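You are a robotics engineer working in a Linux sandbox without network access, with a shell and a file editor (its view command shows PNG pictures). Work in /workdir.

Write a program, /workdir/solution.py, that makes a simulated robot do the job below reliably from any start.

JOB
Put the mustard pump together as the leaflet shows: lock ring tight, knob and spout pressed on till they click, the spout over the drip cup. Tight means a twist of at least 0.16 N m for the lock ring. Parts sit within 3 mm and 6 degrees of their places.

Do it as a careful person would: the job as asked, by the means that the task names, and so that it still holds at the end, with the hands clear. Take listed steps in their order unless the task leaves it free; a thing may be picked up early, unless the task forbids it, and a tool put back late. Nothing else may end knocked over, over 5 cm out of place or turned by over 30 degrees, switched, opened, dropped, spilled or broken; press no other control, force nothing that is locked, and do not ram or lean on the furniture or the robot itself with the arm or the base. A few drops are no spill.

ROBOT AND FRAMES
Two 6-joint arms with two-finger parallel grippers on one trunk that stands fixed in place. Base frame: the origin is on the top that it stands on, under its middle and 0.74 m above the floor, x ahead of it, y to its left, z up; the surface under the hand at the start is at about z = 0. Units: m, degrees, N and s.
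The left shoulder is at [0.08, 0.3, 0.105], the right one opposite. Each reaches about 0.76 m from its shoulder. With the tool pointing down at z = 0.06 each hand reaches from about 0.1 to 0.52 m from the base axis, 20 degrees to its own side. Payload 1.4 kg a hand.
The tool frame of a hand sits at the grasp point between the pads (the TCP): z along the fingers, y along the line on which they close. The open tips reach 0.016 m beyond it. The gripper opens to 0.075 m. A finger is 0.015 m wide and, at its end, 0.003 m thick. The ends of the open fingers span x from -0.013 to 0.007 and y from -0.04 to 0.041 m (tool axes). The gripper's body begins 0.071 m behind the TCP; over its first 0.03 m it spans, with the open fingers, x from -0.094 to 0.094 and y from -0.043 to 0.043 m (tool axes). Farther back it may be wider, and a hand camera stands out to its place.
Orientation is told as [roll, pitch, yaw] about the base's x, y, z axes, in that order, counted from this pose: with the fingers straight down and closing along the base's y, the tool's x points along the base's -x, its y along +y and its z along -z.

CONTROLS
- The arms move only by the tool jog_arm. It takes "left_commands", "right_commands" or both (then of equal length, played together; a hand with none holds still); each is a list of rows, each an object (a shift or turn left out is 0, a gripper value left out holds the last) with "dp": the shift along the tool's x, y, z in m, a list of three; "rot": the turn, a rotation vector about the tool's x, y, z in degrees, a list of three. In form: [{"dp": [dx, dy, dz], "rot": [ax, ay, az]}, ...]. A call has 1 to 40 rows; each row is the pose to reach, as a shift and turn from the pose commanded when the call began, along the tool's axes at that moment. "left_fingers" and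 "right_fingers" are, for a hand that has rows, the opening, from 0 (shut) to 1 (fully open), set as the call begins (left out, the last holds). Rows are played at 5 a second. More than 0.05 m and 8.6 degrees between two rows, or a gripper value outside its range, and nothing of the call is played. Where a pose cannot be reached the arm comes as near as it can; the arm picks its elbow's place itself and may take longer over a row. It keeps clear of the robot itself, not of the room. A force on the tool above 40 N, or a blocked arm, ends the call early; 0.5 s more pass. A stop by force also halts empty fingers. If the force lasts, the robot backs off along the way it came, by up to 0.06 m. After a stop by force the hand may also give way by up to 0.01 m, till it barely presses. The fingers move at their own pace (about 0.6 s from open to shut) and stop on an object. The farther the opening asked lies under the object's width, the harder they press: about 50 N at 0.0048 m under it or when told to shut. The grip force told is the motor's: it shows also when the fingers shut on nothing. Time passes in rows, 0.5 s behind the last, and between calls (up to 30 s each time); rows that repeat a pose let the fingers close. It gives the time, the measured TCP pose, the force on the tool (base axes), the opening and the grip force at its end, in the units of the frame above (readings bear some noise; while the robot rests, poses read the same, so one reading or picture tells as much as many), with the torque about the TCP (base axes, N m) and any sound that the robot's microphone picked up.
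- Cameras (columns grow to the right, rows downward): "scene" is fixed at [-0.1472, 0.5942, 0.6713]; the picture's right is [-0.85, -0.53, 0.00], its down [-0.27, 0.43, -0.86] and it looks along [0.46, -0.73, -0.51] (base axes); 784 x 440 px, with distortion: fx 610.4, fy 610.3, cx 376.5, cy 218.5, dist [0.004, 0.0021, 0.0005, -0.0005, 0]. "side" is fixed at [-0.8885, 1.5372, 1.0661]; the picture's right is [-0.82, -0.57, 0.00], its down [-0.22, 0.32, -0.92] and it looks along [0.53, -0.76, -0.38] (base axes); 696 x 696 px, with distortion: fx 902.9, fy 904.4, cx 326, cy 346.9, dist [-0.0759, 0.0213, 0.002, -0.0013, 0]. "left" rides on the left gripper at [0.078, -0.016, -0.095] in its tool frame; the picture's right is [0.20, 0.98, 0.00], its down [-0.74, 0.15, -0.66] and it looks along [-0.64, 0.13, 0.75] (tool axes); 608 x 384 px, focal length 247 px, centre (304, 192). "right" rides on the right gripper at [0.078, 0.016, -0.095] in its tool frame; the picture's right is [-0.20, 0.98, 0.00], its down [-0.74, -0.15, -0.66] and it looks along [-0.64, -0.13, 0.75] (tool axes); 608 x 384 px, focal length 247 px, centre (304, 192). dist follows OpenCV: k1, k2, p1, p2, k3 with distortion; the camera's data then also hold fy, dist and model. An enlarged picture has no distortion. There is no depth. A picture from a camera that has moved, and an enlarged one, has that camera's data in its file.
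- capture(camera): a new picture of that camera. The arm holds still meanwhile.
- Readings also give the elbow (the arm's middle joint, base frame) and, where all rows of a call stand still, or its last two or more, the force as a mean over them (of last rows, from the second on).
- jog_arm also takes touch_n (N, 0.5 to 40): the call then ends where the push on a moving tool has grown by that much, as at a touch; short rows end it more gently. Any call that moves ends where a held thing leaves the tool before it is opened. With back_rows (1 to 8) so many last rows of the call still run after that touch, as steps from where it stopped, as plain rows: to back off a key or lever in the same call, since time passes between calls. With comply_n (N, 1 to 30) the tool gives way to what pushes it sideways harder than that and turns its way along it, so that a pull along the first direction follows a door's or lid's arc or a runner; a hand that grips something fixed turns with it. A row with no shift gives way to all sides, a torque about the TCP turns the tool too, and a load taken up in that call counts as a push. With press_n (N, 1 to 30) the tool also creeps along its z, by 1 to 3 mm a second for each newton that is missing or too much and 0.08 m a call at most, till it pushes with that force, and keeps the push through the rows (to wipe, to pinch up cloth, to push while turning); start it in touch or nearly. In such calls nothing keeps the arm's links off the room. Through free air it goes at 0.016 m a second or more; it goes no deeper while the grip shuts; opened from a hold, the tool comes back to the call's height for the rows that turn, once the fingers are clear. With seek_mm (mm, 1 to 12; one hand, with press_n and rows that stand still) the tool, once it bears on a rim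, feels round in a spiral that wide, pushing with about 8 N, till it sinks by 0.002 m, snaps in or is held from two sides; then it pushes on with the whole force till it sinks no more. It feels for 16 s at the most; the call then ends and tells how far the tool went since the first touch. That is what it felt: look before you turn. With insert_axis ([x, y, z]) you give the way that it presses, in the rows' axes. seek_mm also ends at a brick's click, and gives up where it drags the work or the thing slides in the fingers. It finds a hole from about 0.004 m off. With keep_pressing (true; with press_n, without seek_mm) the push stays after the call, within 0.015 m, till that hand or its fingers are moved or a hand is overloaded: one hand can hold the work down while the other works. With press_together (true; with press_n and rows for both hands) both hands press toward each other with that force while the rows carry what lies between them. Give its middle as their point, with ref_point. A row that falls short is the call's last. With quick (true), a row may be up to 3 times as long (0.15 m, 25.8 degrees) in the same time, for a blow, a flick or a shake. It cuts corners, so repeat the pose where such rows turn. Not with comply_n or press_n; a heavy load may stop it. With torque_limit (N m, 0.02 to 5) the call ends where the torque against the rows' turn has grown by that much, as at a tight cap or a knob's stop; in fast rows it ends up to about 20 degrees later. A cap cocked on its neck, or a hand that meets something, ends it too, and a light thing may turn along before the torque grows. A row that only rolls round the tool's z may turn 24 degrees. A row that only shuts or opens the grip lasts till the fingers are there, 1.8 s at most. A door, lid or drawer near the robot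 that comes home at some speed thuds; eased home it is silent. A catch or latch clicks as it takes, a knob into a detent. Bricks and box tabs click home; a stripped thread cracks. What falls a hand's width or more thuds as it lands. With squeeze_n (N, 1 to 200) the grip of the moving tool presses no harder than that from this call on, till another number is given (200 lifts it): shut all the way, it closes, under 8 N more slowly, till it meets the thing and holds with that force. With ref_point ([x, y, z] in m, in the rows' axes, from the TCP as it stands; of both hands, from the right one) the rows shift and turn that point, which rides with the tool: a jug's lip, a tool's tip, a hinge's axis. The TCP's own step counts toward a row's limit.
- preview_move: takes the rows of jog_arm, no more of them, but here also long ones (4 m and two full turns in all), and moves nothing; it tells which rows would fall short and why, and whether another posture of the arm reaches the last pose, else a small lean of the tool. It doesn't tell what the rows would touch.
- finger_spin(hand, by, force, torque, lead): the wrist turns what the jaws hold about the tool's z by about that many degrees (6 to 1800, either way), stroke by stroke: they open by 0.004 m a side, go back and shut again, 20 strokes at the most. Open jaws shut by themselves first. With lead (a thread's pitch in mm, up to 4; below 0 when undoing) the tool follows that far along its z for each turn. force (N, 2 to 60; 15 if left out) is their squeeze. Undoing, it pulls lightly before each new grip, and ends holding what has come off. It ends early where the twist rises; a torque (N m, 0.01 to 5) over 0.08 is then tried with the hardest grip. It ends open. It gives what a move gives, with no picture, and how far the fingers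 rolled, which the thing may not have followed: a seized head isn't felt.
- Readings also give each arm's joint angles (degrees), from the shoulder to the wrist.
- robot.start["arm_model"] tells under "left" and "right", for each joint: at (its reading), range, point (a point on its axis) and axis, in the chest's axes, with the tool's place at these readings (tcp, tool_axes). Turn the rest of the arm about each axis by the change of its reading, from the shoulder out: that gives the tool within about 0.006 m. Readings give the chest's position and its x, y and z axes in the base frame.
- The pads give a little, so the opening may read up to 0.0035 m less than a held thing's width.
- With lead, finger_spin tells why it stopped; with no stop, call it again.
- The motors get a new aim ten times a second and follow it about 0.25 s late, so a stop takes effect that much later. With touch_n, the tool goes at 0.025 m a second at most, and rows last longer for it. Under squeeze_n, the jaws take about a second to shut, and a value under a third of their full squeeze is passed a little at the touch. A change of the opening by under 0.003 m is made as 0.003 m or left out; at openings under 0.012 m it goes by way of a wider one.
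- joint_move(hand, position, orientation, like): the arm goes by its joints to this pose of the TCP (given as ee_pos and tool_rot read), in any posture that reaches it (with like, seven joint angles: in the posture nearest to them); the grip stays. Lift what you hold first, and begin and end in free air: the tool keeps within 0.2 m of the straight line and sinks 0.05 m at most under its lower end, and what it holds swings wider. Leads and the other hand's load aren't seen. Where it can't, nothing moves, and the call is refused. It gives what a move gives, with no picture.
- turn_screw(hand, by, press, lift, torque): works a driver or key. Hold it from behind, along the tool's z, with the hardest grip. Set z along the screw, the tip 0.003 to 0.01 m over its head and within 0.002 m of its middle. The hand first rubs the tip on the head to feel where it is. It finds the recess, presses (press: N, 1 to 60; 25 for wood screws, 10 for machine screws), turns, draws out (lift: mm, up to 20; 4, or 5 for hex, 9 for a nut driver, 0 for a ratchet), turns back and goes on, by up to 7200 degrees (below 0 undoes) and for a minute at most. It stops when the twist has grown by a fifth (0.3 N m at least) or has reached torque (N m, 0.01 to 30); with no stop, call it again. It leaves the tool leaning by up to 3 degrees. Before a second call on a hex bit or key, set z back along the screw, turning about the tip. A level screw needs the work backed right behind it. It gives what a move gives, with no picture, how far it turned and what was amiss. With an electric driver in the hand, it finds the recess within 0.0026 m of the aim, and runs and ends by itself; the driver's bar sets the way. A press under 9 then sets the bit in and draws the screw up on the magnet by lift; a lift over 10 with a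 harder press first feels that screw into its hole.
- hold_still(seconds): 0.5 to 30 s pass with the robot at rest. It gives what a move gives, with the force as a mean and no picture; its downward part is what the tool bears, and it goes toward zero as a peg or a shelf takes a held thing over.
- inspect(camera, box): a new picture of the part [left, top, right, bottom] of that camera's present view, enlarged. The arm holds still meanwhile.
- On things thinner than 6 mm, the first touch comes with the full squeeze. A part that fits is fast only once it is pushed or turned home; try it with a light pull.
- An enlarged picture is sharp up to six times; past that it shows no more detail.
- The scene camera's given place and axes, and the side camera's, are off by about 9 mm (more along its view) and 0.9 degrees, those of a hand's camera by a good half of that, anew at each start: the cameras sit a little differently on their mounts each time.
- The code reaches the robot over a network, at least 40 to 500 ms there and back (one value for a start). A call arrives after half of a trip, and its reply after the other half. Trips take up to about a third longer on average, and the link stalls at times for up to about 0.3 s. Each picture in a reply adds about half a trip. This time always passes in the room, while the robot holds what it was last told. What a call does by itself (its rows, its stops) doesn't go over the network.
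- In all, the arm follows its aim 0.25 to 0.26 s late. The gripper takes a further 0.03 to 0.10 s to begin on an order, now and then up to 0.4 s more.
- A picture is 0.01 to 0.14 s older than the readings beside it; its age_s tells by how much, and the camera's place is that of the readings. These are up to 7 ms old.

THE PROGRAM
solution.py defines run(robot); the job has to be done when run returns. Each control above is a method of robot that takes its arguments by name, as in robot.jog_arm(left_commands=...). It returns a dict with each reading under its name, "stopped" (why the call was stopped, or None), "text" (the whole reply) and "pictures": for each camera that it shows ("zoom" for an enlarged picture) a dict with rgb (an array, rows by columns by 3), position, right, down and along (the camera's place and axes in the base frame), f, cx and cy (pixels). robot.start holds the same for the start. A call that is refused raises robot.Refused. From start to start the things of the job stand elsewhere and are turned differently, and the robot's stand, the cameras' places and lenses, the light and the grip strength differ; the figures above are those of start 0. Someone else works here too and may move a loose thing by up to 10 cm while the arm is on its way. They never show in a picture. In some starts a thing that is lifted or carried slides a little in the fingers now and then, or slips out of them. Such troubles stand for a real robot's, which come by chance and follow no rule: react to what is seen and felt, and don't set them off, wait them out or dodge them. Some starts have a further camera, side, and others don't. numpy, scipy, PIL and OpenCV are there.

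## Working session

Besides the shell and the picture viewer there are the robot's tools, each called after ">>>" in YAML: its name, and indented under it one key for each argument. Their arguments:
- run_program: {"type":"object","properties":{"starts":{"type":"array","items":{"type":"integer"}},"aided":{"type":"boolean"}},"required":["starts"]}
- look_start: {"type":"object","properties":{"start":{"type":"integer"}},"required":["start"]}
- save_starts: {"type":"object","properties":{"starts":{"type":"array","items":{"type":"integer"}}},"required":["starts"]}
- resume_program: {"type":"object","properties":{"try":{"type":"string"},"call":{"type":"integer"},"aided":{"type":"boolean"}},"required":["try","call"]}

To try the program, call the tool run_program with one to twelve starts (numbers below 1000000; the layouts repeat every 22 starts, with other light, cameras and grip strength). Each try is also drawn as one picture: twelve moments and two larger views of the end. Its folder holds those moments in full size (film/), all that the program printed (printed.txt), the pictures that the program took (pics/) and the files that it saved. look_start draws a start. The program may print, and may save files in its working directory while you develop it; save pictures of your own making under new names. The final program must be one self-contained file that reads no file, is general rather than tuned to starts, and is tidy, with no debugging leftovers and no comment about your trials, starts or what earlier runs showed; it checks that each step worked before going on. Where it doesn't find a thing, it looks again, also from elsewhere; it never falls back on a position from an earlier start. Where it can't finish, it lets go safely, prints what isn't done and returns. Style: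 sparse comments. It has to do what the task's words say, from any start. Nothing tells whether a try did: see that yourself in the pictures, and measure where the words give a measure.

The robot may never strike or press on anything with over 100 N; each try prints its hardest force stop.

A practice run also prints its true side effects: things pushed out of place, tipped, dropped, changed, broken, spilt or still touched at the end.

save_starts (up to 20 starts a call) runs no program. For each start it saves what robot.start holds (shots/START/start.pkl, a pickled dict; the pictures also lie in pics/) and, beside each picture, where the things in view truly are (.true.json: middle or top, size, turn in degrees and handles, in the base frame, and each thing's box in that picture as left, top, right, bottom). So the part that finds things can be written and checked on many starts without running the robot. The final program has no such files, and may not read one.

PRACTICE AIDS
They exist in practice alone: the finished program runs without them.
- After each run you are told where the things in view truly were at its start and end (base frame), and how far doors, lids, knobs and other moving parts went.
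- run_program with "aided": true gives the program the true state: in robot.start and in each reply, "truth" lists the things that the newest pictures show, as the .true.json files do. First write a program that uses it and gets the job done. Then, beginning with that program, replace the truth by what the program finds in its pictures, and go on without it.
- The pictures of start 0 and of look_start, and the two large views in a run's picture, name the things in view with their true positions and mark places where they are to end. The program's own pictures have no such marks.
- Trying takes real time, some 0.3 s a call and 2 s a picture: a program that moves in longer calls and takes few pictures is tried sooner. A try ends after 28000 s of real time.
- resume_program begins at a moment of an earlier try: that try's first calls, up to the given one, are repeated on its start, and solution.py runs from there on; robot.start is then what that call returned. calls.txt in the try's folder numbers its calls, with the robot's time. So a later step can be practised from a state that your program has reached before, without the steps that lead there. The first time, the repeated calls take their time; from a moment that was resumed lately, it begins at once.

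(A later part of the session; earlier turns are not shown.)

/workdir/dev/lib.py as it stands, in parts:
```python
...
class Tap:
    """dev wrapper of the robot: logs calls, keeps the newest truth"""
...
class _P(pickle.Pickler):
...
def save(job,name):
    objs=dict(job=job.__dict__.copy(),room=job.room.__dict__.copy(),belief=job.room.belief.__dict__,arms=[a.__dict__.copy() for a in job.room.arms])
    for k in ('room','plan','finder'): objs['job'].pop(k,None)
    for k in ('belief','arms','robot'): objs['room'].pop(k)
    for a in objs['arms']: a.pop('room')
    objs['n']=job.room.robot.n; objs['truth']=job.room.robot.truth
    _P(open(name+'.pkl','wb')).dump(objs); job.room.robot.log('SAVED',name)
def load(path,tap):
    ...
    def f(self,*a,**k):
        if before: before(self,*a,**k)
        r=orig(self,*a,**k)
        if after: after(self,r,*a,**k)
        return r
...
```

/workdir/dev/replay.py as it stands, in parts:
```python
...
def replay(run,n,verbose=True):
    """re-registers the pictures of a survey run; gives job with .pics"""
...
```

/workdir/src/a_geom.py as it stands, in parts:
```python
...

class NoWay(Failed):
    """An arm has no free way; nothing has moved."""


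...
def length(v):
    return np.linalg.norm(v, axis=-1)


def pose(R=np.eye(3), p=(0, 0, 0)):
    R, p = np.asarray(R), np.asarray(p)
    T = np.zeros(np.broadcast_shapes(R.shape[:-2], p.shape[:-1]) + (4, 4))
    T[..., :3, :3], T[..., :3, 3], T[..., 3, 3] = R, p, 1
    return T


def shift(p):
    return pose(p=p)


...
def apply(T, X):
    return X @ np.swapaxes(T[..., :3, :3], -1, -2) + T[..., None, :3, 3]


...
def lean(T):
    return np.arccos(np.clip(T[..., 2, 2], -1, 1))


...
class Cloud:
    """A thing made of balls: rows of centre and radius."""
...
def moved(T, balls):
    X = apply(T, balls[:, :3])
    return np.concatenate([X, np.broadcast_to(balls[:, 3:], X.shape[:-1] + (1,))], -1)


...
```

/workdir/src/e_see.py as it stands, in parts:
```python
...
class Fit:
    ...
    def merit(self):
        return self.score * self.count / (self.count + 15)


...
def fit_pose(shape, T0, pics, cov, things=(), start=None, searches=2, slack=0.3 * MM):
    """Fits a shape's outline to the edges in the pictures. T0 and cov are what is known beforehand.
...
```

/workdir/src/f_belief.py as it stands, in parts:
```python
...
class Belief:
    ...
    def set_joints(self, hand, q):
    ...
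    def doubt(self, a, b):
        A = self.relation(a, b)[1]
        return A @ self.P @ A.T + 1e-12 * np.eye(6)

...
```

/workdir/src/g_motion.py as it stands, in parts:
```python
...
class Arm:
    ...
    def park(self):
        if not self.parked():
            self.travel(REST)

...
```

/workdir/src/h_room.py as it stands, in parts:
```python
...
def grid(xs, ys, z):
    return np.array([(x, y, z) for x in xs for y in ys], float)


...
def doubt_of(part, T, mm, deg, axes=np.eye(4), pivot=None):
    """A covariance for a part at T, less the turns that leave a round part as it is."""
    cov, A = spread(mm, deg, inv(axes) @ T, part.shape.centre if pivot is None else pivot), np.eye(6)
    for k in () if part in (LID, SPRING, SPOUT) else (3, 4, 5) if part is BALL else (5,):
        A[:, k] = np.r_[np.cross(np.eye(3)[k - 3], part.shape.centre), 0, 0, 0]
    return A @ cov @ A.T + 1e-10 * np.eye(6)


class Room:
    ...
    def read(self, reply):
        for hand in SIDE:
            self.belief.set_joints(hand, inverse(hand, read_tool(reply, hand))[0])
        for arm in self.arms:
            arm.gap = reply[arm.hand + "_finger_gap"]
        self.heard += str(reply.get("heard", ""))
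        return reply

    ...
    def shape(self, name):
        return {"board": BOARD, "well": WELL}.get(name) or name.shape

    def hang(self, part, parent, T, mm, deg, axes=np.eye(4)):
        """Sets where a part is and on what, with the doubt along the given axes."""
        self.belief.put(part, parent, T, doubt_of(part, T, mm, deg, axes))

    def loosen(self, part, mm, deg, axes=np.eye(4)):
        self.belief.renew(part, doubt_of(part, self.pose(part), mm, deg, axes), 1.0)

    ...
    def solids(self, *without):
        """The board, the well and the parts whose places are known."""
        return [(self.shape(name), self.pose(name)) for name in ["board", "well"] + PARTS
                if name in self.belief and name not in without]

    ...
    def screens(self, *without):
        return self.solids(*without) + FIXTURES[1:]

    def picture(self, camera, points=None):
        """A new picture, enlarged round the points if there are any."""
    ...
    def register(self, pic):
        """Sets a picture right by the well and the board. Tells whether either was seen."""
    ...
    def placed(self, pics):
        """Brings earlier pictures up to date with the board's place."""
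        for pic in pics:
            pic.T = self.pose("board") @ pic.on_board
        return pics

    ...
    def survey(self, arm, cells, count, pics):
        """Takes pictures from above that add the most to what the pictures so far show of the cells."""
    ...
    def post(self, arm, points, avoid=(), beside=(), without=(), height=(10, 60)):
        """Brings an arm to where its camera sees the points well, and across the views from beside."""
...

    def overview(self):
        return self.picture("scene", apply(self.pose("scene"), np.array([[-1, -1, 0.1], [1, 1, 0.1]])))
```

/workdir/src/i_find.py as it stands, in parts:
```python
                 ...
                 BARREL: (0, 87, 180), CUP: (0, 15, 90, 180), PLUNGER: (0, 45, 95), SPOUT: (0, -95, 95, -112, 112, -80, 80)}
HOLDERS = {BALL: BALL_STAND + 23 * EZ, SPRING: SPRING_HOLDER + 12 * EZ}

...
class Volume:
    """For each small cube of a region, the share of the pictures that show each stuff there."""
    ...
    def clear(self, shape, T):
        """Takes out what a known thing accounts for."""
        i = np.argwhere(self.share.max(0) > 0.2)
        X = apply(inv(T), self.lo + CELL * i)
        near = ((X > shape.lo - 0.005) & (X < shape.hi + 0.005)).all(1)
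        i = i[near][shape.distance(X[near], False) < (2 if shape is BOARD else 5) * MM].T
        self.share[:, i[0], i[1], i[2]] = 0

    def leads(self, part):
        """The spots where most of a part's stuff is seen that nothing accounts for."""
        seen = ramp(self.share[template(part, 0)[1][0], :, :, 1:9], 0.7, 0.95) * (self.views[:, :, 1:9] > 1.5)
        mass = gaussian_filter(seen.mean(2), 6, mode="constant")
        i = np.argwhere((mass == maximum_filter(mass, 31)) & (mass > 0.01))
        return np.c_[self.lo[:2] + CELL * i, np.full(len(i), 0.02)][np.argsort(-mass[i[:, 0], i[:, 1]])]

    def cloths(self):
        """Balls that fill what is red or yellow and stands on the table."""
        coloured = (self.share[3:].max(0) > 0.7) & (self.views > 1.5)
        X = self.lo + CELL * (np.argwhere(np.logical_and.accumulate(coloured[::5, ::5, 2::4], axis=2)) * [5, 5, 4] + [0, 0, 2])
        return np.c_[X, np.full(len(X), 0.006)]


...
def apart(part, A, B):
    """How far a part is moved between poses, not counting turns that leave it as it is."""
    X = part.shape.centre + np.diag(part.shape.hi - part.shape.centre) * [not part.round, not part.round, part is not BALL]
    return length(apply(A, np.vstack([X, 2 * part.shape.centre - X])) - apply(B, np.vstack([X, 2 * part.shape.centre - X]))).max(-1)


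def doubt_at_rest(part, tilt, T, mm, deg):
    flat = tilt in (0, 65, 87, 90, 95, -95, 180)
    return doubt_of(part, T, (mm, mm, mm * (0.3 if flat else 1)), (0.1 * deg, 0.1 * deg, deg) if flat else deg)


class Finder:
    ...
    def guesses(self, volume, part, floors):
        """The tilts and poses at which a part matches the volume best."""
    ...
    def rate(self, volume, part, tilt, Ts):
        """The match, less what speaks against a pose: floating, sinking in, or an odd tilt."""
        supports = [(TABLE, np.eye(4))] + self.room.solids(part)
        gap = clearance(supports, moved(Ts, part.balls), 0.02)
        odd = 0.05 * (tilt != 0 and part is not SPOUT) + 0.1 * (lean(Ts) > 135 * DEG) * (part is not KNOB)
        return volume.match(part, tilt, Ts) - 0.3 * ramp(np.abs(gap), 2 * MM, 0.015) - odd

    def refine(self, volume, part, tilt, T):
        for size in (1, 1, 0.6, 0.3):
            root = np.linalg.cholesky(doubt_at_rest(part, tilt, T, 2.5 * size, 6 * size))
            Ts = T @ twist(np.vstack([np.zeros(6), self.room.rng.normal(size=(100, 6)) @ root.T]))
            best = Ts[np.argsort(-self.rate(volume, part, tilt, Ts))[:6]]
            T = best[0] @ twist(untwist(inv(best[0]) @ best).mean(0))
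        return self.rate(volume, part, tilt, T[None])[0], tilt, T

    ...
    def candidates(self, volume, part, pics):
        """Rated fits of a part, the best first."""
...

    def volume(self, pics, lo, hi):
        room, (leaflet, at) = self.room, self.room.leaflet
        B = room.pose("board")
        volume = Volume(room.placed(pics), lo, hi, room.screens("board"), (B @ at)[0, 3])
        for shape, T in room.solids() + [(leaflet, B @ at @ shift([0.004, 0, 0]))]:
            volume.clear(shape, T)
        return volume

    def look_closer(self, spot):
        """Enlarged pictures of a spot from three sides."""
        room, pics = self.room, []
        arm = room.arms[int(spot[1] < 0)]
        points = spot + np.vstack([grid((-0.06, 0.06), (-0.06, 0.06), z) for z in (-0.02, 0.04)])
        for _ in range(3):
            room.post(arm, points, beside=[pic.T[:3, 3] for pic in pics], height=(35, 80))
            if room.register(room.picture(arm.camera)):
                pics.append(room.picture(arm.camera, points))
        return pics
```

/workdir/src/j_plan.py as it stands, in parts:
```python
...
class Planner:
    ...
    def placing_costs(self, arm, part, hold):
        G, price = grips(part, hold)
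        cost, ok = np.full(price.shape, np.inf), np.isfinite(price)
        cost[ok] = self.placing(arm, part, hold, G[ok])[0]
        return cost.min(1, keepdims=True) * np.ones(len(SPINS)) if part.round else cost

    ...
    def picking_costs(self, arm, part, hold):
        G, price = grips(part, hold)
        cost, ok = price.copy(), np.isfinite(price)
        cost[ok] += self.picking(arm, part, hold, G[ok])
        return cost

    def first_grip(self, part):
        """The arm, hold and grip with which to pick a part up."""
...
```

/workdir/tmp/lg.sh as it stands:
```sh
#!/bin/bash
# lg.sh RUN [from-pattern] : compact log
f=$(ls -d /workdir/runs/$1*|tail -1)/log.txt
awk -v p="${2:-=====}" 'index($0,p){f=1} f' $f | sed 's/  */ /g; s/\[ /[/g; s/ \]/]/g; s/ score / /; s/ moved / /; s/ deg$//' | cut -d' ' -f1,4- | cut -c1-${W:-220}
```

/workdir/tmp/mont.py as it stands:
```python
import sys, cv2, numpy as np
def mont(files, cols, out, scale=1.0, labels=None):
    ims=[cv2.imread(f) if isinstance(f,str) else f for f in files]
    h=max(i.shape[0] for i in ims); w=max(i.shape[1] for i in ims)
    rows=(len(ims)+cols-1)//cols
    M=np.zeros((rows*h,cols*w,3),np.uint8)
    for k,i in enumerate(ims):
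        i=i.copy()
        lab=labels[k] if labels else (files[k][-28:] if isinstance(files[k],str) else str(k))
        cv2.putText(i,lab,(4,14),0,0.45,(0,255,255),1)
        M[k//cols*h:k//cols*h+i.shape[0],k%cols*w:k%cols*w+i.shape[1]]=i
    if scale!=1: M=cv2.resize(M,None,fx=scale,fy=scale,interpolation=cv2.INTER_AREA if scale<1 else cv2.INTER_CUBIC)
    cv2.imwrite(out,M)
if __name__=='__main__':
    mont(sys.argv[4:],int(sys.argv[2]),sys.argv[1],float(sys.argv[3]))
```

>>> run_program:
  starts: [5,9,11,13,17,6]
  aided: true

```text
start 5: the program ran to its end; ended at 88 s after 30 calls; force stops 0; side effects: none; picture: runs/029_start5/film.png
truly, at the start (base frame, m): drip cup middle [0.327, -0.351, 0.028], turned 124.0 degrees; pump lid middle [0.396, 0.05, 0.029], turned -80.0 degrees; pump barrel middle [0.248, -0.008, 0.076], turned -7.0 degrees; valve ball middle [0.24, -0.32, 0.03], turned 90.0 degrees; pump spring middle [0.34, -0.08, 0.057], turned -90.0 degrees; pump plunger middle [0.46, -0.495, 0.052], turned 12.0 degrees; lock ring middle [0.226, -0.461, 0.024], turned 42.0 degrees; pump knob middle [0.331, -0.49, 0.028], turned 76.0 degrees; pump spout middle [0.475, -0.346, 0.019], turned 0.0 degrees; red napkin middle [0.431, 0.276, 0.018], its own corners [[0.449, 0.269, 0.008], [0.483, 0.195, 0.01], [0.409, 0.161, 0.001], [0.329, 0.378, 0.001]], 33% lying open; blue peg tin middle [0.22, 0.34, 0.015], turned -90.0 degrees; yellow t-shirt middle [0.291, -0.682, 0.032], its own corners (two of the hem, then the upper outer ends) [[0.295, -0.761, 0.001], [0.287, -0.689, 0.001], [0.389, -0.633, 0.001], [0.214, -0.737, 0.001]], the middle of its top edge [0.313, -0.598, 0.005], 21% lying open; green fry carton middle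 [0.32, 0.54, 0.012], turned -90.0 degrees; red fry carton middle [0.16, 0.54, 0.012], turned -90.0 degrees; mustard well middle [0.29, -0.205, 0.077], turned -90.0 degrees; blue drying board middle [0.325, -0.205, 0.019], turned -90.0 degrees
truly, at the end (base frame, m): drip cup middle [0.327, -0.351, 0.028], turned 124.0 degrees; pump lid middle [0.396, 0.05, 0.029], turned -80.0 degrees; pump barrel middle [0.248, -0.008, 0.076], turned -7.0 degrees; valve ball middle [0.24, -0.32, 0.03], turned 90.0 degrees; pump spring middle [0.34, -0.08, 0.057], turned -90.0 degrees; pump plunger middle [0.46, -0.495, 0.052], turned 12.0 degrees; lock ring middle [0.226, -0.461, 0.024], turned 42.0 degrees; pump knob middle [0.331, -0.49, 0.028], turned 76.0 degrees; pump spout middle [0.475, -0.346, 0.019], turned 0.0 degrees; yellow t-shirt middle [0.291, -0.682, 0.032], its own corners (two of the hem, then the upper outer ends) [[0.295, -0.761, 0.001], [0.287, -0.689, 0.001], [0.389, -0.633, 0.001], [0.214, -0.737, 0.001]], the middle of its top edge [0.313, -0.598, 0.005], 21% lying open; green fry carton middle [0.32, 0.54, 0.012], turned -90.0 degrees; red fry carton middle [0.16, 0.54, 0.012], turned -90.0 degrees; blue peg tin middle [0.22, 0.34, 0.015], turned -90.0 degrees; red napkin middle [0.431, 0.276, 0.018], its own corners [[0.449, 0.269, 0.008], [0.483, 0.195, 0.01], [0.409, 0.161, 0.001], [0.329, 0.378, 0.001]], 33% lying open; mustard well middle [0.29, -0.205, 0.077], turned -90.0 degrees; blue drying board middle [0.325, -0.205, 0.019], turned -90.0 degrees
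truly, parts that move: pizza box left lid wing turns from 90 (shut) to 0 (open) degrees: 0 at the start, 0 to 0 on the way, 0 at the end; pizza box lid flap turns from 90 (shut) to 0 (open) degrees: 0 at the start, 0 to 0 on the way, 0 at the end; pizza box lid turns from 90 (shut) to 0 (open) degrees: 0 at the start, 0 to 0 on the way, 0 at the end

start 9: the program ran to its end; ended at 131 s after 47 calls; force stops 0; side effects: none; picture: runs/029_start9/film.png
truly, at the start (base frame, m): drip cup middle [0.472, -0.321, 0.028], turned 80.0 degrees; pump lid middle [0.343, 0.032, 0.029], turned 89.0 degrees; pump barrel middle [0.288, -0.095, 0.076], turned -46.0 degrees; valve ball middle [0.24, -0.32, 0.03], turned 90.0 degrees; pump spring middle [0.34, -0.08, 0.057], turned -90.0 degrees; pump plunger middle [0.449, -0.259, 0.052], turned -85.0 degrees; lock ring middle [0.25, -0.53, 0.018], turned 111.0 degrees; pump knob middle [0.279, -0.438, 0.028], turned -59.0 degrees; pump spout middle [0.434, -0.511, 0.016], turned -81.0 degrees; red napkin middle [0.431, 0.276, 0.018], its own corners [[0.449, 0.269, 0.008], [0.483, 0.195, 0.01], [0.409, 0.161, 0.001], [0.329, 0.378, 0.001]], 33% lying open; mustard well middle [0.29, -0.205, 0.077], turned -90.0 degrees; blue drying board middle [0.325, -0.205, 0.019], turned -90.0 degrees; blue peg tin middle [0.22, 0.34, 0.015], turned -90.0 degrees; clothes peg middle [0.21, 0.245, 0.006], turned -90.0 degrees; pump leaflet middle [0.615, -0.197, 0.133], turned -90.0 degrees; green fry carton middle [0.32, 0.54, 0.012], turned -90.0 degrees
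truly, at the end (base frame, m): drip cup middle [0.472, -0.321, 0.028], turned 80.0 degrees; pump lid middle [0.343, 0.032, 0.029], turned 89.0 degrees; pump barrel middle [0.288, -0.095, 0.076], turned -46.0 degrees; valve ball middle [0.24, -0.32, 0.03], turned 90.0 degrees; pump spring middle [0.34, -0.08, 0.057], turned -90.0 degrees; pump plunger middle [0.449, -0.259, 0.052], turned -85.0 degrees; lock ring middle [0.25, -0.53, 0.018], turned 111.0 degrees; pump knob middle [0.279, -0.438, 0.028], turned -59.0 degrees; pump spout middle [0.434, -0.511, 0.016], turned -81.0 degrees; pump leaflet middle [0.615, -0.197, 0.133], turned -90.0 degrees; mustard well middle [0.29, -0.205, 0.077], turned -90.0 degrees; blue drying board middle [0.325, -0.205, 0.019], turned -90.0 degrees; blue peg tin middle [0.22, 0.34, 0.015], turned -90.0 degrees; red napkin middle [0.431, 0.276, 0.018], its own corners [[0.449, 0.269, 0.008], [0.483, 0.195, 0.01], [0.409, 0.161, 0.001], [0.329, 0.378, 0.001]], 33% lying open; yellow t-shirt middle [0.291, -0.682, 0.032], its own corners (two of the hem, then the upper outer ends) [[0.295, -0.761, 0.001], [0.287, -0.689, 0.001], [0.389, -0.633, 0.001], [0.214, -0.737, 0.001]], the middle of its top edge [0.313, -0.598, 0.005], 21% lying open

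start 11: the program ran to its end; ended at 101 s after 31 calls; force stops 0; side effects: none; picture: runs/029_start11/film.png
truly, at the start (base frame, m): drip cup middle [0.369, -0.346, 0.028], turned -22.0 degrees; pump lid middle [0.458, 0.055, 0.029], turned -99.0 degrees; pump barrel middle [0.297, -0.036, 0.076], turned -107.0 degrees; valve ball middle [0.29, -0.32, 0.03], turned 90.0 degrees; pump spring middle [0.39, -0.08, 0.057], turned -90.0 degrees; pump plunger middle [0.503, -0.055, 0.052], turned -145.0 degrees; lock ring middle [0.217, -0.352, 0.021], turned -81.0 degrees; pump knob middle [0.503, -0.364, 0.028], turned -71.0 degrees; pump spout middle [0.528, -0.179, 0.016], turned 11.0 degrees; red napkin middle [0.481, 0.276, 0.018], its own corners [[0.499, 0.269, 0.008], [0.533, 0.195, 0.01], [0.459, 0.161, 0.001], [0.379, 0.378, 0.001]], 33% lying open; blue peg tin middle [0.27, 0.34, 0.015], turned -90.0 degrees; clothes peg middle [0.26, 0.245, 0.006], turned -90.0 degrees; mustard well middle [0.34, -0.206, 0.077], turned -90.0 degrees; blue drying board middle [0.375, -0.205, 0.019], turned -90.0 degrees; green fry carton middle [0.37, 0.54, 0.012], turned -90.0 degrees; yellow t-shirt middle [0.341, -0.682, 0.032], its own corners (two of the hem, then the upper outer ends) [[0.345, -0.761, 0.001], [0.337, -0.689, 0.001], [0.439, -0.633, 0.001], [0.264, -0.737, 0.001]], the middle of its top edge [0.363, -0.598, 0.005], 21% lying open
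truly, at the end (base frame, m): drip cup middle [0.369, -0.346, 0.028], turned -22.0 degrees; pump lid middle [0.458, 0.055, 0.029], turned -99.0 degrees; pump barrel middle [0.297, -0.036, 0.076], turned -107.0 degrees; valve ball middle [0.29, -0.32, 0.03], turned 90.0 degrees; pump spring middle [0.39, -0.08, 0.057], turned -90.0 degrees; pump plunger middle [0.503, -0.055, 0.052], turned -145.0 degrees; lock ring middle [0.217, -0.352, 0.021], turned -81.0 degrees; pump knob middle [0.503, -0.364, 0.028], turned -71.0 degrees; pump spout middle [0.528, -0.179, 0.016], turned 11.0 degrees; yellow t-shirt middle [0.341, -0.682, 0.032], its own corners (two of the hem, then the upper outer ends) [[0.345, -0.761, 0.001], [0.337, -0.689, 0.001], [0.439, -0.633, 0.001], [0.264, -0.737, 0.001]], the middle of its top edge [0.363, -0.598, 0.005], 21% lying open; green fry carton middle [0.37, 0.54, 0.012], turned -90.0 degrees; pizza box lid flap middle [0.285, 0.625, 0.002], turned to 0.0 degrees (shut 90.0, open 0.0); red fry carton middle [0.21, 0.54, 0.012], turned -90.0 degrees; blue peg tin middle [0.27, 0.34, 0.015], turned -90.0 degrees; red napkin middle [0.481, 0.276, 0.018], its own corners [[0.499, 0.269, 0.008], [0.533, 0.195, 0.01], [0.459, 0.161, 0.001], [0.379, 0.378, 0.001]], 33% lying open; box leaflet middle [0.619, 0.89, 0.133], turned -90.0 degrees
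truly, parts that move: pizza box lid flap turns from 90 (shut) to 0 (open) degrees: 0 at the start, 0 to 0 on the way, 0 at the end; pizza box left lid wing turns from 90 (shut) to 0 (open) degrees: 0 at the start, 0 to 0 on the way, 0 at the end

start 13: the program ran to its end; ended at 143 s after 48 calls; force stops 0; side effects: none; picture: runs/029_start13/film.png
truly, at the start (base frame, m): drip cup middle [0.446, -0.484, 0.028], turned -54.0 degrees; pump lid middle [0.383, 0.036, 0.029], turned -2.0 degrees; pump barrel middle [0.242, -0.005, 0.076], turned -34.0 degrees; valve ball middle [0.29, -0.32, 0.03], turned 90.0 degrees; pump spring middle [0.39, -0.08, 0.057], turned -90.0 degrees; pump plunger middle [0.371, -0.395, 0.052], turned 107.0 degrees; lock ring middle [0.204, -0.377, 0.018], turned -34.0 degrees; pump knob middle [0.44, -0.399, 0.028], turned -118.0 degrees; pump spout middle [0.523, -0.448, 0.02], turned 0.0 degrees; red napkin middle [0.481, 0.276, 0.018], its own corners [[0.499, 0.269, 0.008], [0.533, 0.195, 0.01], [0.459, 0.161, 0.001], [0.379, 0.378, 0.001]], 33% lying open; blue peg tin middle [0.27, 0.34, 0.015], turned -90.0 degrees; clothes peg middle [0.26, 0.245, 0.006], turned -90.0 degrees; yellow t-shirt middle [0.341, -0.682, 0.032], its own corners (two of the hem, then the upper outer ends) [[0.345, -0.761, 0.001], [0.337, -0.689, 0.001], [0.439, -0.633, 0.001], [0.264, -0.737, 0.001]], the middle of its top edge [0.363, -0.598, 0.005], 21% lying open; green fry carton middle [0.37, 0.54, 0.012], turned -90.0 degrees; red fry carton middle [0.21, 0.54, 0.012], turned -90.0 degrees; pizza box lid flap middle [0.285, 0.625, 0.002], turned to 0.0 degrees (shut 90.0, open 0.0)
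truly, at the end (base frame, m): drip cup middle [0.446, -0.484, 0.028], turned -54.0 degrees; pump lid middle [0.383, 0.036, 0.029], turned -2.0 degrees; pump barrel middle [0.242, -0.005, 0.076], turned -34.0 degrees; valve ball middle [0.29, -0.32, 0.03], turned 90.0 degrees; pump spring middle [0.39, -0.08, 0.057], turned -90.0 degrees; pump plunger middle [0.371, -0.395, 0.052], turned 107.0 degrees; lock ring middle [0.204, -0.377, 0.018], turned -34.0 degrees; pump knob middle [0.44, -0.399, 0.028], turned -118.0 degrees; pump spout middle [0.523, -0.448, 0.02], turned 0.0 degrees; pump leaflet middle [0.643, -0.18, 0.133], turned -90.0 degrees; mustard well middle [0.34, -0.206, 0.077], turned -89.0 degrees; green fry carton middle [0.37, 0.54, 0.012], turned -90.0 degrees; blue drying board middle [0.375, -0.205, 0.019], turned -90.0 degrees; pizza box lid flap middle [0.285, 0.625, 0.002], turned to 0.0 degrees (shut 90.0, open 0.0); red fry carton middle [0.21, 0.54, 0.012], turned -90.0 degrees; pizza box lid middle [0.285, 0.738, 0.002], turned to 0.0 degrees (shut 90.0, open 0.0)
truly, parts that move: pizza box lid flap turns from 90 (shut) to 0 (open) degrees: 0 at the start, 0 to 0 on the way, 0 at the end; pizza box lid turns from 90 (shut) to 0 (open) degrees: 0 at the start, 0 to 0 on the way, 0 at the end; pizza box right lid wing turns from 90 (shut) to 0 (open) degrees: 0 at the start, 0 to 0 on the way, 0 at the end

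start 17: the program ran to its end; ended at 96 s after 30 calls; force stops 0; side effects: none; picture: runs/029_start17/film.png
truly, at the start (base frame, m): drip cup middle [0.511, -0.218, 0.028], turned -55.0 degrees; pump lid middle [0.48, 0.145, 0.026], turned 91.0 degrees; pump barrel middle [0.161, 0.091, 0.018], turned 69.0 degrees; valve ball middle [0.29, -0.27, 0.03], turned 90.0 degrees; pump spring middle [0.39, -0.03, 0.057], turned -90.0 degrees; pump plunger middle [0.565, -0.101, 0.035], turned -128.0 degrees; lock ring middle [0.323, -0.484, 0.012], turned 34.0 degrees; pump knob middle [0.483, -0.36, 0.028], turned -63.0 degrees; pump spout middle [0.41, -0.277, 0.021], turned 26.0 degrees; red napkin middle [0.481, 0.326, 0.018], its own corners [[0.499, 0.319, 0.008], [0.533, 0.245, 0.01], [0.459, 0.211, 0.001], [0.379, 0.428, 0.001]], 33% lying open; mustard well middle [0.34, -0.155, 0.077], turned -90.0 degrees; clothes peg middle [0.26, 0.295, 0.006], turned -90.0 degrees; blue drying board middle [0.375, -0.155, 0.019], turned -90.0 degrees; blue peg tin middle [0.27, 0.39, 0.015], turned -90.0 degrees; pump leaflet middle [0.664, -0.188, 0.133], turned -89.0 degrees; green fry carton middle [0.37, 0.59, 0.012], turned -90.0 degrees
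truly, at the end (base frame, m): drip cup middle [0.511, -0.218, 0.028], turned -55.0 degrees; pump lid middle [0.48, 0.145, 0.026], turned 91.0 degrees; pump barrel middle [0.161, 0.091, 0.018], turned 69.0 degrees; valve ball middle [0.29, -0.27, 0.03], turned 90.0 degrees; pump spring middle [0.39, -0.03, 0.057], turned -90.0 degrees; pump plunger middle [0.565, -0.101, 0.035], turned -128.0 degrees; lock ring middle [0.323, -0.484, 0.012], turned 34.0 degrees; pump knob middle [0.483, -0.36, 0.028], turned -63.0 degrees; pump spout middle [0.41, -0.277, 0.021], turned 26.0 degrees; yellow t-shirt middle [0.341, -0.632, 0.032], its own corners (two of the hem, then the upper outer ends) [[0.345, -0.711, 0.001], [0.337, -0.639, 0.001], [0.439, -0.583, 0.001], [0.264, -0.687, 0.001]], the middle of its top edge [0.363, -0.548, 0.005], 21% lying open; green fry carton middle [0.37, 0.59, 0.012], turned -90.0 degrees; pizza box lid flap middle [0.285, 0.675, 0.002], turned to 0.0 degrees (shut 90.0, open 0.0); red fry carton middle [0.21, 0.59, 0.012], turned -90.0 degrees; pizza box left lid wing middle [0.393, 0.785, 0.002], turned to 0.0 degrees (shut 90.0, open 0.0); blue peg tin middle [0.27, 0.39, 0.015], turned -90.0 degrees; pizza box lid middle [0.285, 0.788, 0.002], turned to 0.0 degrees (shut 90.0, open 0.0)
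truly, parts that move: pizza box lid flap turns from 90 (shut) to 0 (open) degrees: 0 at the start, 0 to 0 on the way, 0 at the end; pizza box left lid wing turns from 90 (shut) to 0 (open) degrees: 0 at the start, 0 to 0 on the way, 0 at the end; pizza box lid turns from 90 (shut) to 0 (open) degrees: 0 at the start, 0 to 0 on the way, 0 at the end

start 6: the program ran to its end; ended at 85 s after 30 calls; force stops 0; side effects: none; picture: runs/029_start6/film.png
truly, at the start (base frame, m): drip cup middle [0.461, -0.355, 0.028], turned -54.0 degrees; pump lid middle [0.483, 0.078, 0.029], turned 177.0 degrees; pump barrel middle [0.192, -0.028, 0.064], turned -69.0 degrees; valve ball middle [0.29, -0.27, 0.03], turned 90.0 degrees; pump spring middle [0.39, -0.03, 0.057], turned -90.0 degrees; pump plunger middle [0.561, -0.026, 0.034], turned -49.0 degrees; lock ring middle [0.268, -0.441, 0.024], turned -177.0 degrees; pump knob middle [0.523, -0.278, 0.028], turned 2.0 degrees; pump spout middle [0.491, -0.442, 0.019], turned -56.0 degrees; red napkin middle [0.481, 0.326, 0.018], its own corners [[0.499, 0.319, 0.008], [0.533, 0.245, 0.01], [0.459, 0.211, 0.001], [0.379, 0.428, 0.001]], 33% lying open; mustard well middle [0.34, -0.155, 0.077], turned -90.0 degrees; clothes peg middle [0.26, 0.295, 0.006], turned -90.0 degrees; blue drying board middle [0.375, -0.155, 0.019], turned -90.0 degrees; blue peg tin middle [0.27, 0.39, 0.015], turned -90.0 degrees; pump leaflet middle [0.661, -0.159, 0.133], turned -89.0 degrees; green fry carton middle [0.37, 0.59, 0.012], turned -90.0 degrees
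truly, at the end (base frame, m): drip cup middle [0.461, -0.355, 0.028], turned -54.0 degrees; pump lid middle [0.483, 0.078, 0.029], turned 177.0 degrees; pump barrel middle [0.192, -0.028, 0.064], turned -69.0 degrees; valve ball middle [0.29, -0.27, 0.03], turned 90.0 degrees; pump spring middle [0.39, -0.03, 0.057], turned -90.0 degrees; pump plunger middle [0.561, -0.026, 0.034], turned -49.0 degrees; lock ring middle [0.268, -0.441, 0.024], turned -177.0 degrees; pump knob middle [0.523, -0.278, 0.028], turned 2.0 degrees; pump spout middle [0.491, -0.442, 0.019], turned -56.0 degrees; yellow t-shirt middle [0.341, -0.632, 0.032], its own corners (two of the hem, then the upper outer ends) [[0.345, -0.711, 0.001], [0.337, -0.639, 0.001], [0.439, -0.583, 0.001], [0.264, -0.687, 0.001]], the middle of its top edge [0.363, -0.548, 0.005], 21% lying open; blue peg tin middle [0.27, 0.39, 0.015], turned -90.0 degrees; red napkin middle [0.481, 0.326, 0.018], its own corners [[0.499, 0.319, 0.008], [0.533, 0.245, 0.01], [0.459, 0.211, 0.001], [0.379, 0.428, 0.001]], 33% lying open; clothes peg middle [0.26, 0.295, 0.006], turned -90.0 degrees
truly, parts that move: pizza box left back ear turns from 90 (shut) to 0 (open) degrees: 0 at the start, 0 to 0 on the way, 0 at the end; pizza box left lid wing turns from 90 (shut) to 0 (open) degrees: 0 at the start, 0 to 0 on the way, 0 at the end; pizza box lid turns from 90 (shut) to 0 (open) degrees: 0 at the start, 0 to 0 on the way, 0 at the end
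```

```bash
cd /workdir; for n in 5 9 11 13 17 6; do echo == $n; W=250 tmp/lg.sh 029_start$n "pics" | grep -v ' obs\| travel' | cut -c1-200 | tr '\n' ';' | sed 's/np.float64//g; s/#[0-9]* //g'; echo; done
python tmp/mont.py tmp/m.jpg 6 0.42 $(ls runs/029_start9/pics/*zoom*.png | tail -6) $(ls runs/029_start13/pics/*zoom*.png | tail -6)
```

```text
== 5
pics 11;ball [(1.82)];spring [(1.62)];lid [(1.23), (1.15), (0.96)];knob [(1.54), (1.49), (1.08)];lock ring [(1.53), (1.53), (1.12)];barrel [(1.47)];drip cup [(1.38), (1.36), (1.26)];plunger [(1.32), (0.93), (0.91)];spout [(1.17), (0.86), (0.82)];SAVED s_close;
== 9
pics 11;ball [(1.7)];spring [(1.53)];lid [(1.27), (1.19), (1.06)];knob [(1.31), (1.13), (1.02)];lock ring [(1.36), (1.02), (0.97)];barrel [(1.32)];drip cup [(1.38), (1.32), (1.29)];plunger [(1.24), (0.7), (0.68)];spout [(0.78), (0.7), (0.68)];leads spout [[0.08 -0.32 0.02]; 0.02]; 0.02]; 0.02]];SAVED s_close;
== 11
pics 11;ball [(1.75)];spring [(1.53)];lid [(1.35), (1.28), (1.04)];knob [(1.48), (1.39), (1.1)];lock ring [(1.22), (1.16), (0.91)];barrel [(1.4)];drip cup [(1.34), (1.34), (1.25)];plunger [(1.21), (0.92), (0.86)];spout [(1.05), (0.84), (0.77)];SAVED s_close;
== 13
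pics 11;ball [(1.88)];spring [(1.58)];lid [(1.47), (1.38), (1.12)];knob [(1.55), (1.46), (1.11)];lock ring [(1.6), (1.17), (0.9)];barrel [(1.61)];drip cup [(1.47), (1.42), (1.33)];plunger [(1.39), (0.98)];spout [(0.89), (0.78), (0.75)];leads spout [[0.15 -0.26 0.02]; 0.02]; 0.02]; 0.02]];SAVED s_close;
== 17
pics 11;ball [(1.85)];spring [(1.52)];lid [(1.02), (0.89), (0.81)];knob [(1.69), (1.53), (1.19)];lock ring [(1.58), (1.55), (1.2)];barrel [(1.51)];drip cup [(1.47), (1.35), (1.28)];plunger [(1.3), (1.29), (1.1)];spout [(1.35), (1.18), (1.14)];SAVED s_close;
== 6
pics 11;ball [(1.8)];spring [(1.56)];lid [(1.22), (1.11), (0.95)];knob [(1.52), (1.44), (1.23)];lock ring [(1.39), (1.33), (1.05)];barrel [(1.4)];drip cup [(1.58), (1.5), (1.45)];plunger [(1.22), (1.22), (0.99)];spout [(1.17), (1.15), (1.07)];SAVED s_close;
```

View /workdir/tmp/m.jpg

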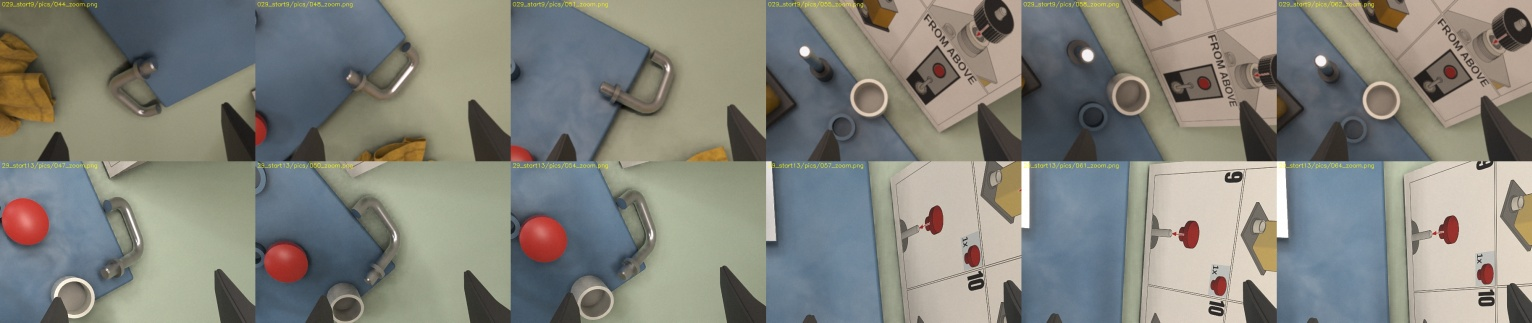

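```bash
cd /workdir; cat > tmp/f3.py <<'E'
exec(open('/workdir/dev/lib.py').read())
for n in [int(a) for a in sys.argv[1:]]:
    tap=type('T',(),{})(); job=load(f'runs/029_start{n}/s_close.pkl',tap); room=job.room; F=job.finder; B=room.pose('board'); off=B[:3,3]-np.r_[tap.truth['blue drying board']['centre'][:2],0]
    t=tap.truth['pump spout']; D=lambda T: length(apply(T,SPOUT.shape.centre[None])[0]-off-t['centre'])*1e3
    if SPOUT in room.belief: T=room.pose(SPOUT); print(n,'found d%.0f lean %.0f/%d roll %.0f'%(D(T),lean(T)/DEG,t['tilt'],np.arcsin(T[2,0])/DEG)); continue
    for part,spot,pics in job.close:
        t0=time.time(); vol=F.volume(pics,spot*[1,1,0]-[.09,.09,0],spot*[1,1,0]+[.09,.09,.15])
        g=F.candidates(vol,part,pics)
        print(n,len(pics),'%.1fs'%(time.time()-t0),' | '.join('%.2f %.2f d%.0f l%.0f r%.0f'%(s,f.merit(),D(f.T),lean(f.T)/DEG,np.arcsin(f.T[2,0])/DEG) for s,tl,f in g[:6]),t['tilt'])
        gs=sorted((F.refine(vol,part,*x) for x in F.guesses(vol,part,(0,0.012))),key=lambda g:-g[0])[:24]; t0=time.time()
        fits=[(s,fit_pose(part.shape,T,pics,doubt_of(part,T,5,10),room.screens(part),searches=3,slack=.6*MM)) for s,tl,T in gs]
        fits.sort(key=lambda f:-f[1].merit())
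        print('   wide %.1fs'%(time.time()-t0),' | '.join('%.2f %.2f %.2f d%.0f l%.0f r%.0f'%(s,F.rate(vol,part,95,f.T[None])[0],f.merit(),D(f.T),lean(f.T)/DEG,np.arcsin(f.T[2,0])/DEG) for s,f in fits[:6]))
E
python tmp/f3.py 5 11 6 17 9 13
```

```text
5 found d8 lean 111/111 roll -5
11 found d3 lean 112/106 roll 1
6 found d8 lean 91/90 roll -1
17 found d2 lean 99/95 roll -1
9 3 1.6s 1.49 0.82 d12 l109 r0 | 0.97 0.51 d15 l96 r0 | 0.87 0.52 d14 l86 r5 | 0.86 0.40 d16 l78 r-9 108
   wide 2.4s 0.73 0.68 0.71 d12 l109 r0 | 0.51 0.68 0.71 d12 l109 r1 | 0.54 0.68 0.71 d12 l109 r0 | 0.36 0.17 0.36 d17 l89 r-5 | 0.45 0.40 0.36 d70 l108 r-12 | 0.46 0.31 0.34 d9 l103 r-1
9 3 2.6s 0.66 0.35 d181 l133 r6 | 0.63 0.28 d187 l95 r1 | 0.63 0.27 d211 l125 r0 | 0.61 0.23 d230 l110 r0 | 0.61 0.28 d156 l113 r7 | 0.61 0.24 d159 l92 r0 108
   wide 3.4s 0.32 0.16 0.31 d248 l17 r7 | 0.28 0.17 0.29 d171 l73 r-15 | 0.36 0.24 0.28 d195 l16 r-13 | 0.28 0.01 0.27 d205 l66 r-16 | 0.35 0.25 0.26 d176 l107 r11 | 0.40 0.38 0.23 d167 l93 r-0
13 3 2.5s 1.57 0.89 d3 l117 r-0 | 1.02 0.52 d4 l96 r6 | 1.02 0.53 d3 l96 r-0 | 0.95 0.46 d19 l0 r0 | 0.93 0.45 d10 l110 r-11 | 0.86 0.43 d60 l114 r-7 117
   wide 3.4s 0.73 0.65 0.82 d3 l117 r-0 | 0.55 0.65 0.82 d3 l117 r-0 | 0.50 0.61 0.48 d5 l109 r-3 | 0.45 0.46 0.39 d61 l117 r-6 | 0.54 0.38 0.38 d23 l7 r6 | 0.48 0.38 0.34 d68 l13 r6
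13 3 1.7s 0.54 0.26 d391 l0 r0 | 0.49 0.26 d402 l117 r15 | 0.49 0.23 d397 l95 r-0 | 0.46 0.23 d428 l1 r-1 | 0.46 0.19 d408 l96 r0 | 0.44 0.18 d398 l112 r2 117
   wide 1.1s 0.37 0.17 0.24 d394 l5 r-1 | 0.20 -0.15 0.23 d369 l91 r17 | 0.24 0.07 0.23 d427 l13 r-2 | 0.24 0.07 0.22 d395 l119 r-8 | 0.29 0.16 0.18 d398 l89 r-6 | 0.29 0.08 0.18 d372 l108 r-20
```

```bash
cd /workdir; python - <<'E'
import sys; sys.path.insert(0,'/workdir/tmp'); from ed import *
cut('i_','    def volume(self',None,'''    def volume(self, pics, lo, hi):
        room, (leaflet, at) = self.room, self.room.leaflet
        B = room.pose("board")
        volume = Volume(room.placed(pics), lo, hi, room.screens("board"), (B @ at)[0, 3])
        for shape, T in room.solids() + [(leaflet, B @ at @ shift([0.004, 0, 0]))]:
            volume.clear(shape, T)
        return volume

    def accept(self, part, tilt, fit):
        self.room.belief.put(part, "board", fit.T, doubt_at_rest(part, tilt, fit.T, 2, 3))

    def look_closer(self, part, spot):
        """Looks for a part round a spot, in enlarged pictures from three sides. Tells whether it is there."""
        room, pics, size = self.room, [], max(part.shape.radius, 0.05)
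        arm = room.arms[int(spot[1] < 0)]
        points = spot + np.vstack([grid((-size, size), (-size, size), z) for z in (-0.02, max(spot[2], 0.04))])
        for _ in range(3):
            room.post(arm, points, beside=[pic.T[:3, 3] for pic in pics], without=[part], height=(35, 80))
            if room.register(room.picture(arm.camera)):
                pics.append(room.picture(arm.camera, points))
        reach = np.array([size + 0.045, size + 0.045, 0])
        found = self.candidates(self.volume(pics, spot * [1, 1, 0] - reach, spot * [1, 1, 0] + reach + 0.15 * EZ), part, pics)
        if len(pics) > 1 and found and found[0][0] > 0.95:
            self.accept(part, *found[0][1:])
        return part in room.belief

    def find(self, parts, pics):
        """Finds parts in the pictures, and looks closer where they leave a doubt."""
        room, doubts = self.room, {}
        volume = self.volume(pics, *(REGION + room.pose("board")[:3, 3] * [1, 1, 0]))
        for part in sorted(parts, key=list(TILTS_AT_REST).index):
            (score, tilt, fit), *others = self.candidates(volume, part, pics) or [(0, 0, None)]
            if score > 0.95:
                self.accept(part, tilt, fit)
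                volume.clear(part.shape, fit.T)
            if score < 1.15 or any(s > score - 0.06 and apart(part, f.T, fit.T) > 6 * MM for s, t, f in others):
                doubts[part] = [apply(fit.T, part.shape.centre[None])[0]] if score > 0.85 else []
        balls = moved(inv(room.pose("board")), volume.cloths())
        if KNOB in room.belief and not room.cloths and (np.abs(balls[:, 1]) > 0.36).any():
            room.cloths = [(Cloud(balls[np.abs(balls[:, 1]) > 0.36]), np.eye(4))]
        for part, spots in doubts.items():
            room.forget(part)
            any(self.look_closer(part, spot) for spot in spots + list(volume.leads(part)[:3]))

    def search(self, parts, pics=()):
        """Finds parts: in the pictures given or round their last place, and then everywhere from new sides."""
        room, pics = self.room, list(pics)
        near = [room.pose(part)[:3, 3] * [1, 1, 0] + NEIGHBOURHOOD for part in parts if part in room.belief]
        room.wary = True
        for part in parts:
            room.forget(part)
        for cells in ([None] if pics else near) + [apply(room.pose("board"), WORKTOP)] * 2:
            if cells is not None:
                pics = room.look_round(cells, pics)
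            self.find([part for part in parts if part not in room.belief], pics)
            if all(part in room.belief for part in parts):
                room.wary = False
                return
        raise Lost("not found: " + ", ".join(part.name for part in parts if part not in room.belief))
''')
sub('i_','''HOLDERS = {''','''NEIGHBOURHOOD = grid(np.linspace(-0.12, 0.12, 9), np.linspace(-0.12, 0.12, 9), 0.03)
HOLDERS = {''')
sub('a_','''class NoWay(Failed):''','''class Lost(Failed):
    """A part can't be found."""


class NoWay(Failed):''')
sub('h_','''    def loosen(self''','''    def forget(self, part):
        self.belief.frames.pop(part, None)

    def loosen(self''')
sub('h_','''    def overview(self):''','''    def look_round(self, cells, pics):
        """Adds pictures of the cells from the arms that are near them."""
        for arm in self.arms:
            if (SIDE[arm.hand] * cells[:, 1]).max() > -0.1:
                self.survey(arm, cells, 3, self.placed(pics))
            arm.park()
        scene = self.overview()
        return pics + [scene] * self.register(scene)

    def overview(self):''')
E
cat > tmp/p1.py <<'E'
exec(open('/workdir/dev/replay.py').read().split('if __name__')[0])
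def fd(n):
    tap=type('T',(),{})()
    if n in (5,9,11,13,17,6):
        job=load(f'runs/029_start{n}/s_close.pkl',tap); room=job.room
        for part,spot,pics in job.close[:1]: job.finder.accept(part,*job.finder.candidates(job.finder.volume(pics,spot*[1,1,0]-[.09,.09,0],spot*[1,1,0]+[.09,.09,.15]),part,pics)[0][1:])
        vol=job.finder.volume(job.pics,*(REGION+room.pose('board')[:3,3]*[1,1,0]))
    else:
        job=load(f'dev/fd{n}.pkl',tap); room=job.room; vol=job.finder.volume(job.pics,*(REGION+room.pose('board')[:3,3]*[1,1,0]))
    b=moved(inv(room.pose('board')),vol.cloths()); room.cloths=[(Cloud(b[np.abs(b[:,1])>.36]),np.eye(4))]; room.wary=False
    for h in SIDE: room.belief.set_joints(h,REST)
    for a in room.arms: a.aim=REST
    job.pics=[]; job.close=[]; room.robot=Tap.__new__(Tap); room.robot.__dict__.update(n=0,truth=tap.truth,log=lambda *a:0); save(job,f'dev/lay{n}')
for n in [int(a) for a in sys.argv[1:]]: fd(n)
E
cat > tmp/all.sh <<'E'
python $1 0 1 3 4 5 6 7 8 9 10 > tmp/o1.txt 2>&1 & python $1 11 13 14 15 16 17 18 19 20 21 > tmp/o2.txt 2>&1; wait; cat tmp/o1.txt tmp/o2.txt | sed 's/\b0\././g; s/np.float64//g'
E
sh tmp/all.sh tmp/p1.py
cat > tmp/p2.py <<'E'
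exec(open('/workdir/dev/lib.py').read())
for n in [int(a) for a in sys.argv[1:]]:
    tap=type('T',(),{})(); job=load(f'dev/lay{n}.pkl',tap); room=job.room; out=[]; t0=time.time()
    for part in PARTS:
        try:
            c,arm,hold,G=job.plan.first_grip(part); T=room.pose(part)@G
            out.append('%s %s%d %.1f'%(part.name[-4:],arm.hand[0],part.holds.index(hold),c))
        except Failed:
            pk=[min(job.plan.picking_costs(a,part,h).min() for h in part.holds) for a in room.arms]; pl=[min(job.plan.placing_costs(a,part,h).min() for h in part.holds) for a in room.arms]
            out.append('%s NONE(pick %.0f %.0f place %.0f %.0f)'%(part.name[-4:].upper(),*pk,*pl))
        room.hang(part,'well',room.pose('well')@part.seat,1,1); job.seated.append(part)
    print(n,'%.0fs'%(time.time()-t0),' | '.join(out),flush=True)
E
sh tmp/all.sh tmp/p2.py
```

```text
0 17s  cup r0 1.8 | lid r0 3.2 | RREL NONE(pick 3 2 place 3 2) | ball r0 2.1 | ring r0 2.0 | nger r0 .9 | ring r0 1.8 | knob r0 1.0 | POUT NONE(pick inf inf place 3 1)
1 12s  cup r0 1.8 | lid r0 5.3 | rrel r0 3.7 | ball r0 2.3 | ring r0 2.1 | nger r0 6.6 | ring r0 2.0 | knob r0 1.5 | POUT NONE(pick inf 2 place 2 1)
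3 18s  cup r0 3.8 | lid l0 5.6 | rrel r0 2.9 | ball r0 2.4 | ring l0 2.8 | nger r0 1.3 | ring l0 4.2 | knob r0 1.5 | pout r0 2.6
4 22s  cup r0 2.1 | lid r0 5.8 | rrel r0 2.5 | ball r0 2.5 | ring r0 2.4 | nger r0 .9 | ring r0 1.8 | KNOB NONE(pick inf 1 place 2 1) | POUT NONE(pick inf 4 place 3 1)
5 15s  cup r0 1.8 | lid r0 1.4 | rrel r0 2.3 | ball r0 2.4 | ring r0 2.4 | nger r0 .8 | ring r0 1.4 | knob r0 1.0 | POUT NONE(pick inf 2 place 3 1)
6 16s  cup r0 1.9 | lid r0 4.5 | rrel r0 2.7 | ball r0 2.2 | ring r0 2.7 | nger r0 3.9 | ring r0 1.6 | knob r0 1.1 | POUT NONE(pick inf inf place 2 1)
7 18s  cup r0 2.3 | lid r0 2.9 | rrel r0 2.5 | ball r0 2.5 | ring r0 2.5 | nger r0 1.9 | ring r0 1.8 | knob r0 1.1 | POUT NONE(pick inf 1 place 2 1)
8 18s  cup r0 3.9 | lid r0 4.2 | rrel r0 2.4 | ball r0 2.2 | ring r0 2.3 | nger r0 .9 | ring r0 2.0 | knob r0 1.2 | POUT NONE(pick inf 2 place 2 1)
9 19s  cup r0 2.3 | lid r0 5.3 | rrel r0 2.2 | ball r0 2.4 | ring r0 2.4 | nger r0 1.5 | ring r0 1.1 | knob r0 1.1 | POUT NONE(pick inf 1 place 3 1)
10 17s  cup r0 2.1 | lid r0 1.4 | rrel r1 8.9 | ball r0 2.8 | ring r0 2.4 | NGER NONE(pick inf 1 place 2 1) | ring r0 1.4 | knob r0 1.2 | POUT NONE(pick inf inf place 3 1)
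11 16s  cup r0 1.8 | lid r0 2.1 | rrel r0 2.4 | ball r0 2.3 | ring r0 2.1 | nger r0 .9 | ring r0 2.4 | knob r0 1.1 | POUT NONE(pick inf inf place 2 1)
13 17s  cup r0 1.8 | lid r0 1.7 | rrel r0 2.6 | ball r0 2.3 | ring r0 2.1 | nger r0 .9 | ring r0 2.9 | knob r0 1.1 | POUT NONE(pick inf inf place 3 1)
14 17s  cup r0 2.2 | lid l0 3.3 | rrel l1 6.6 | ball r0 2.2 | ring r0 2.6 | nger r0 1.9 | ring r0 1.7 | knob r0 1.5 | pout r0 2.1
15 17s  cup r0 2.1 | lid r0 5.1 | rrel r0 2.7 | ball r0 2.4 | ring r0 2.3 | nger r0 1.1 | ring r0 2.1 | KNOB NONE(pick inf 1 place 2 1) | pout r0 2.1
16 17s  cup r0 2.2 | lid r0 1.6 | rrel r0 2.5 | ball r0 2.1 | ring r0 2.5 | nger r0 3.3 | ring r0 3.0 | knob r0 1.1 | POUT NONE(pick inf 1 place 2 1)
17 16s  cup r0 2.4 | LID NONE(pick 0 0 place 2 1) | rrel r0 4.3 | ball r0 2.1 | ring r0 2.5 | nger r0 4.4 | ring r0 2.1 | knob r0 1.1 | POUT NONE(pick inf inf place 2 1)
18 17s  cup r0 2.3 | lid r0 1.3 | rrel r0 2.7 | ball r0 2.4 | ring r0 2.3 | nger r0 1.0 | ring r0 3.5 | knob r0 1.0 | POUT NONE(pick inf 1 place 2 1)
19 20s  cup r0 1.7 | lid r0 4.1 | rrel r0 2.4 | ball r0 2.2 | ring r0 2.0 | nger r0 1.2 | ring r0 2.4 | knob r0 1.1 | POUT NONE(pick inf inf place 2 1)
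20 24s  cup r0 2.4 | LID NONE(pick 0 1 place 2 1) | rrel r0 2.6 | ball r0 2.5 | ring r0 2.7 | nger r0 3.9 | ring r0 1.7 | knob r0 2.9 | POUT NONE(pick inf 2 place 2 1)
21 19s  cup r0 1.9 | lid r0 3.6 | rrel r0 6.0 | ball r0 2.4 | ring r0 2.3 | nger r0 1.1 | ring r0 1.1 | knob r0 1.1 | POUT NONE(pick inf inf place 2 1)
```

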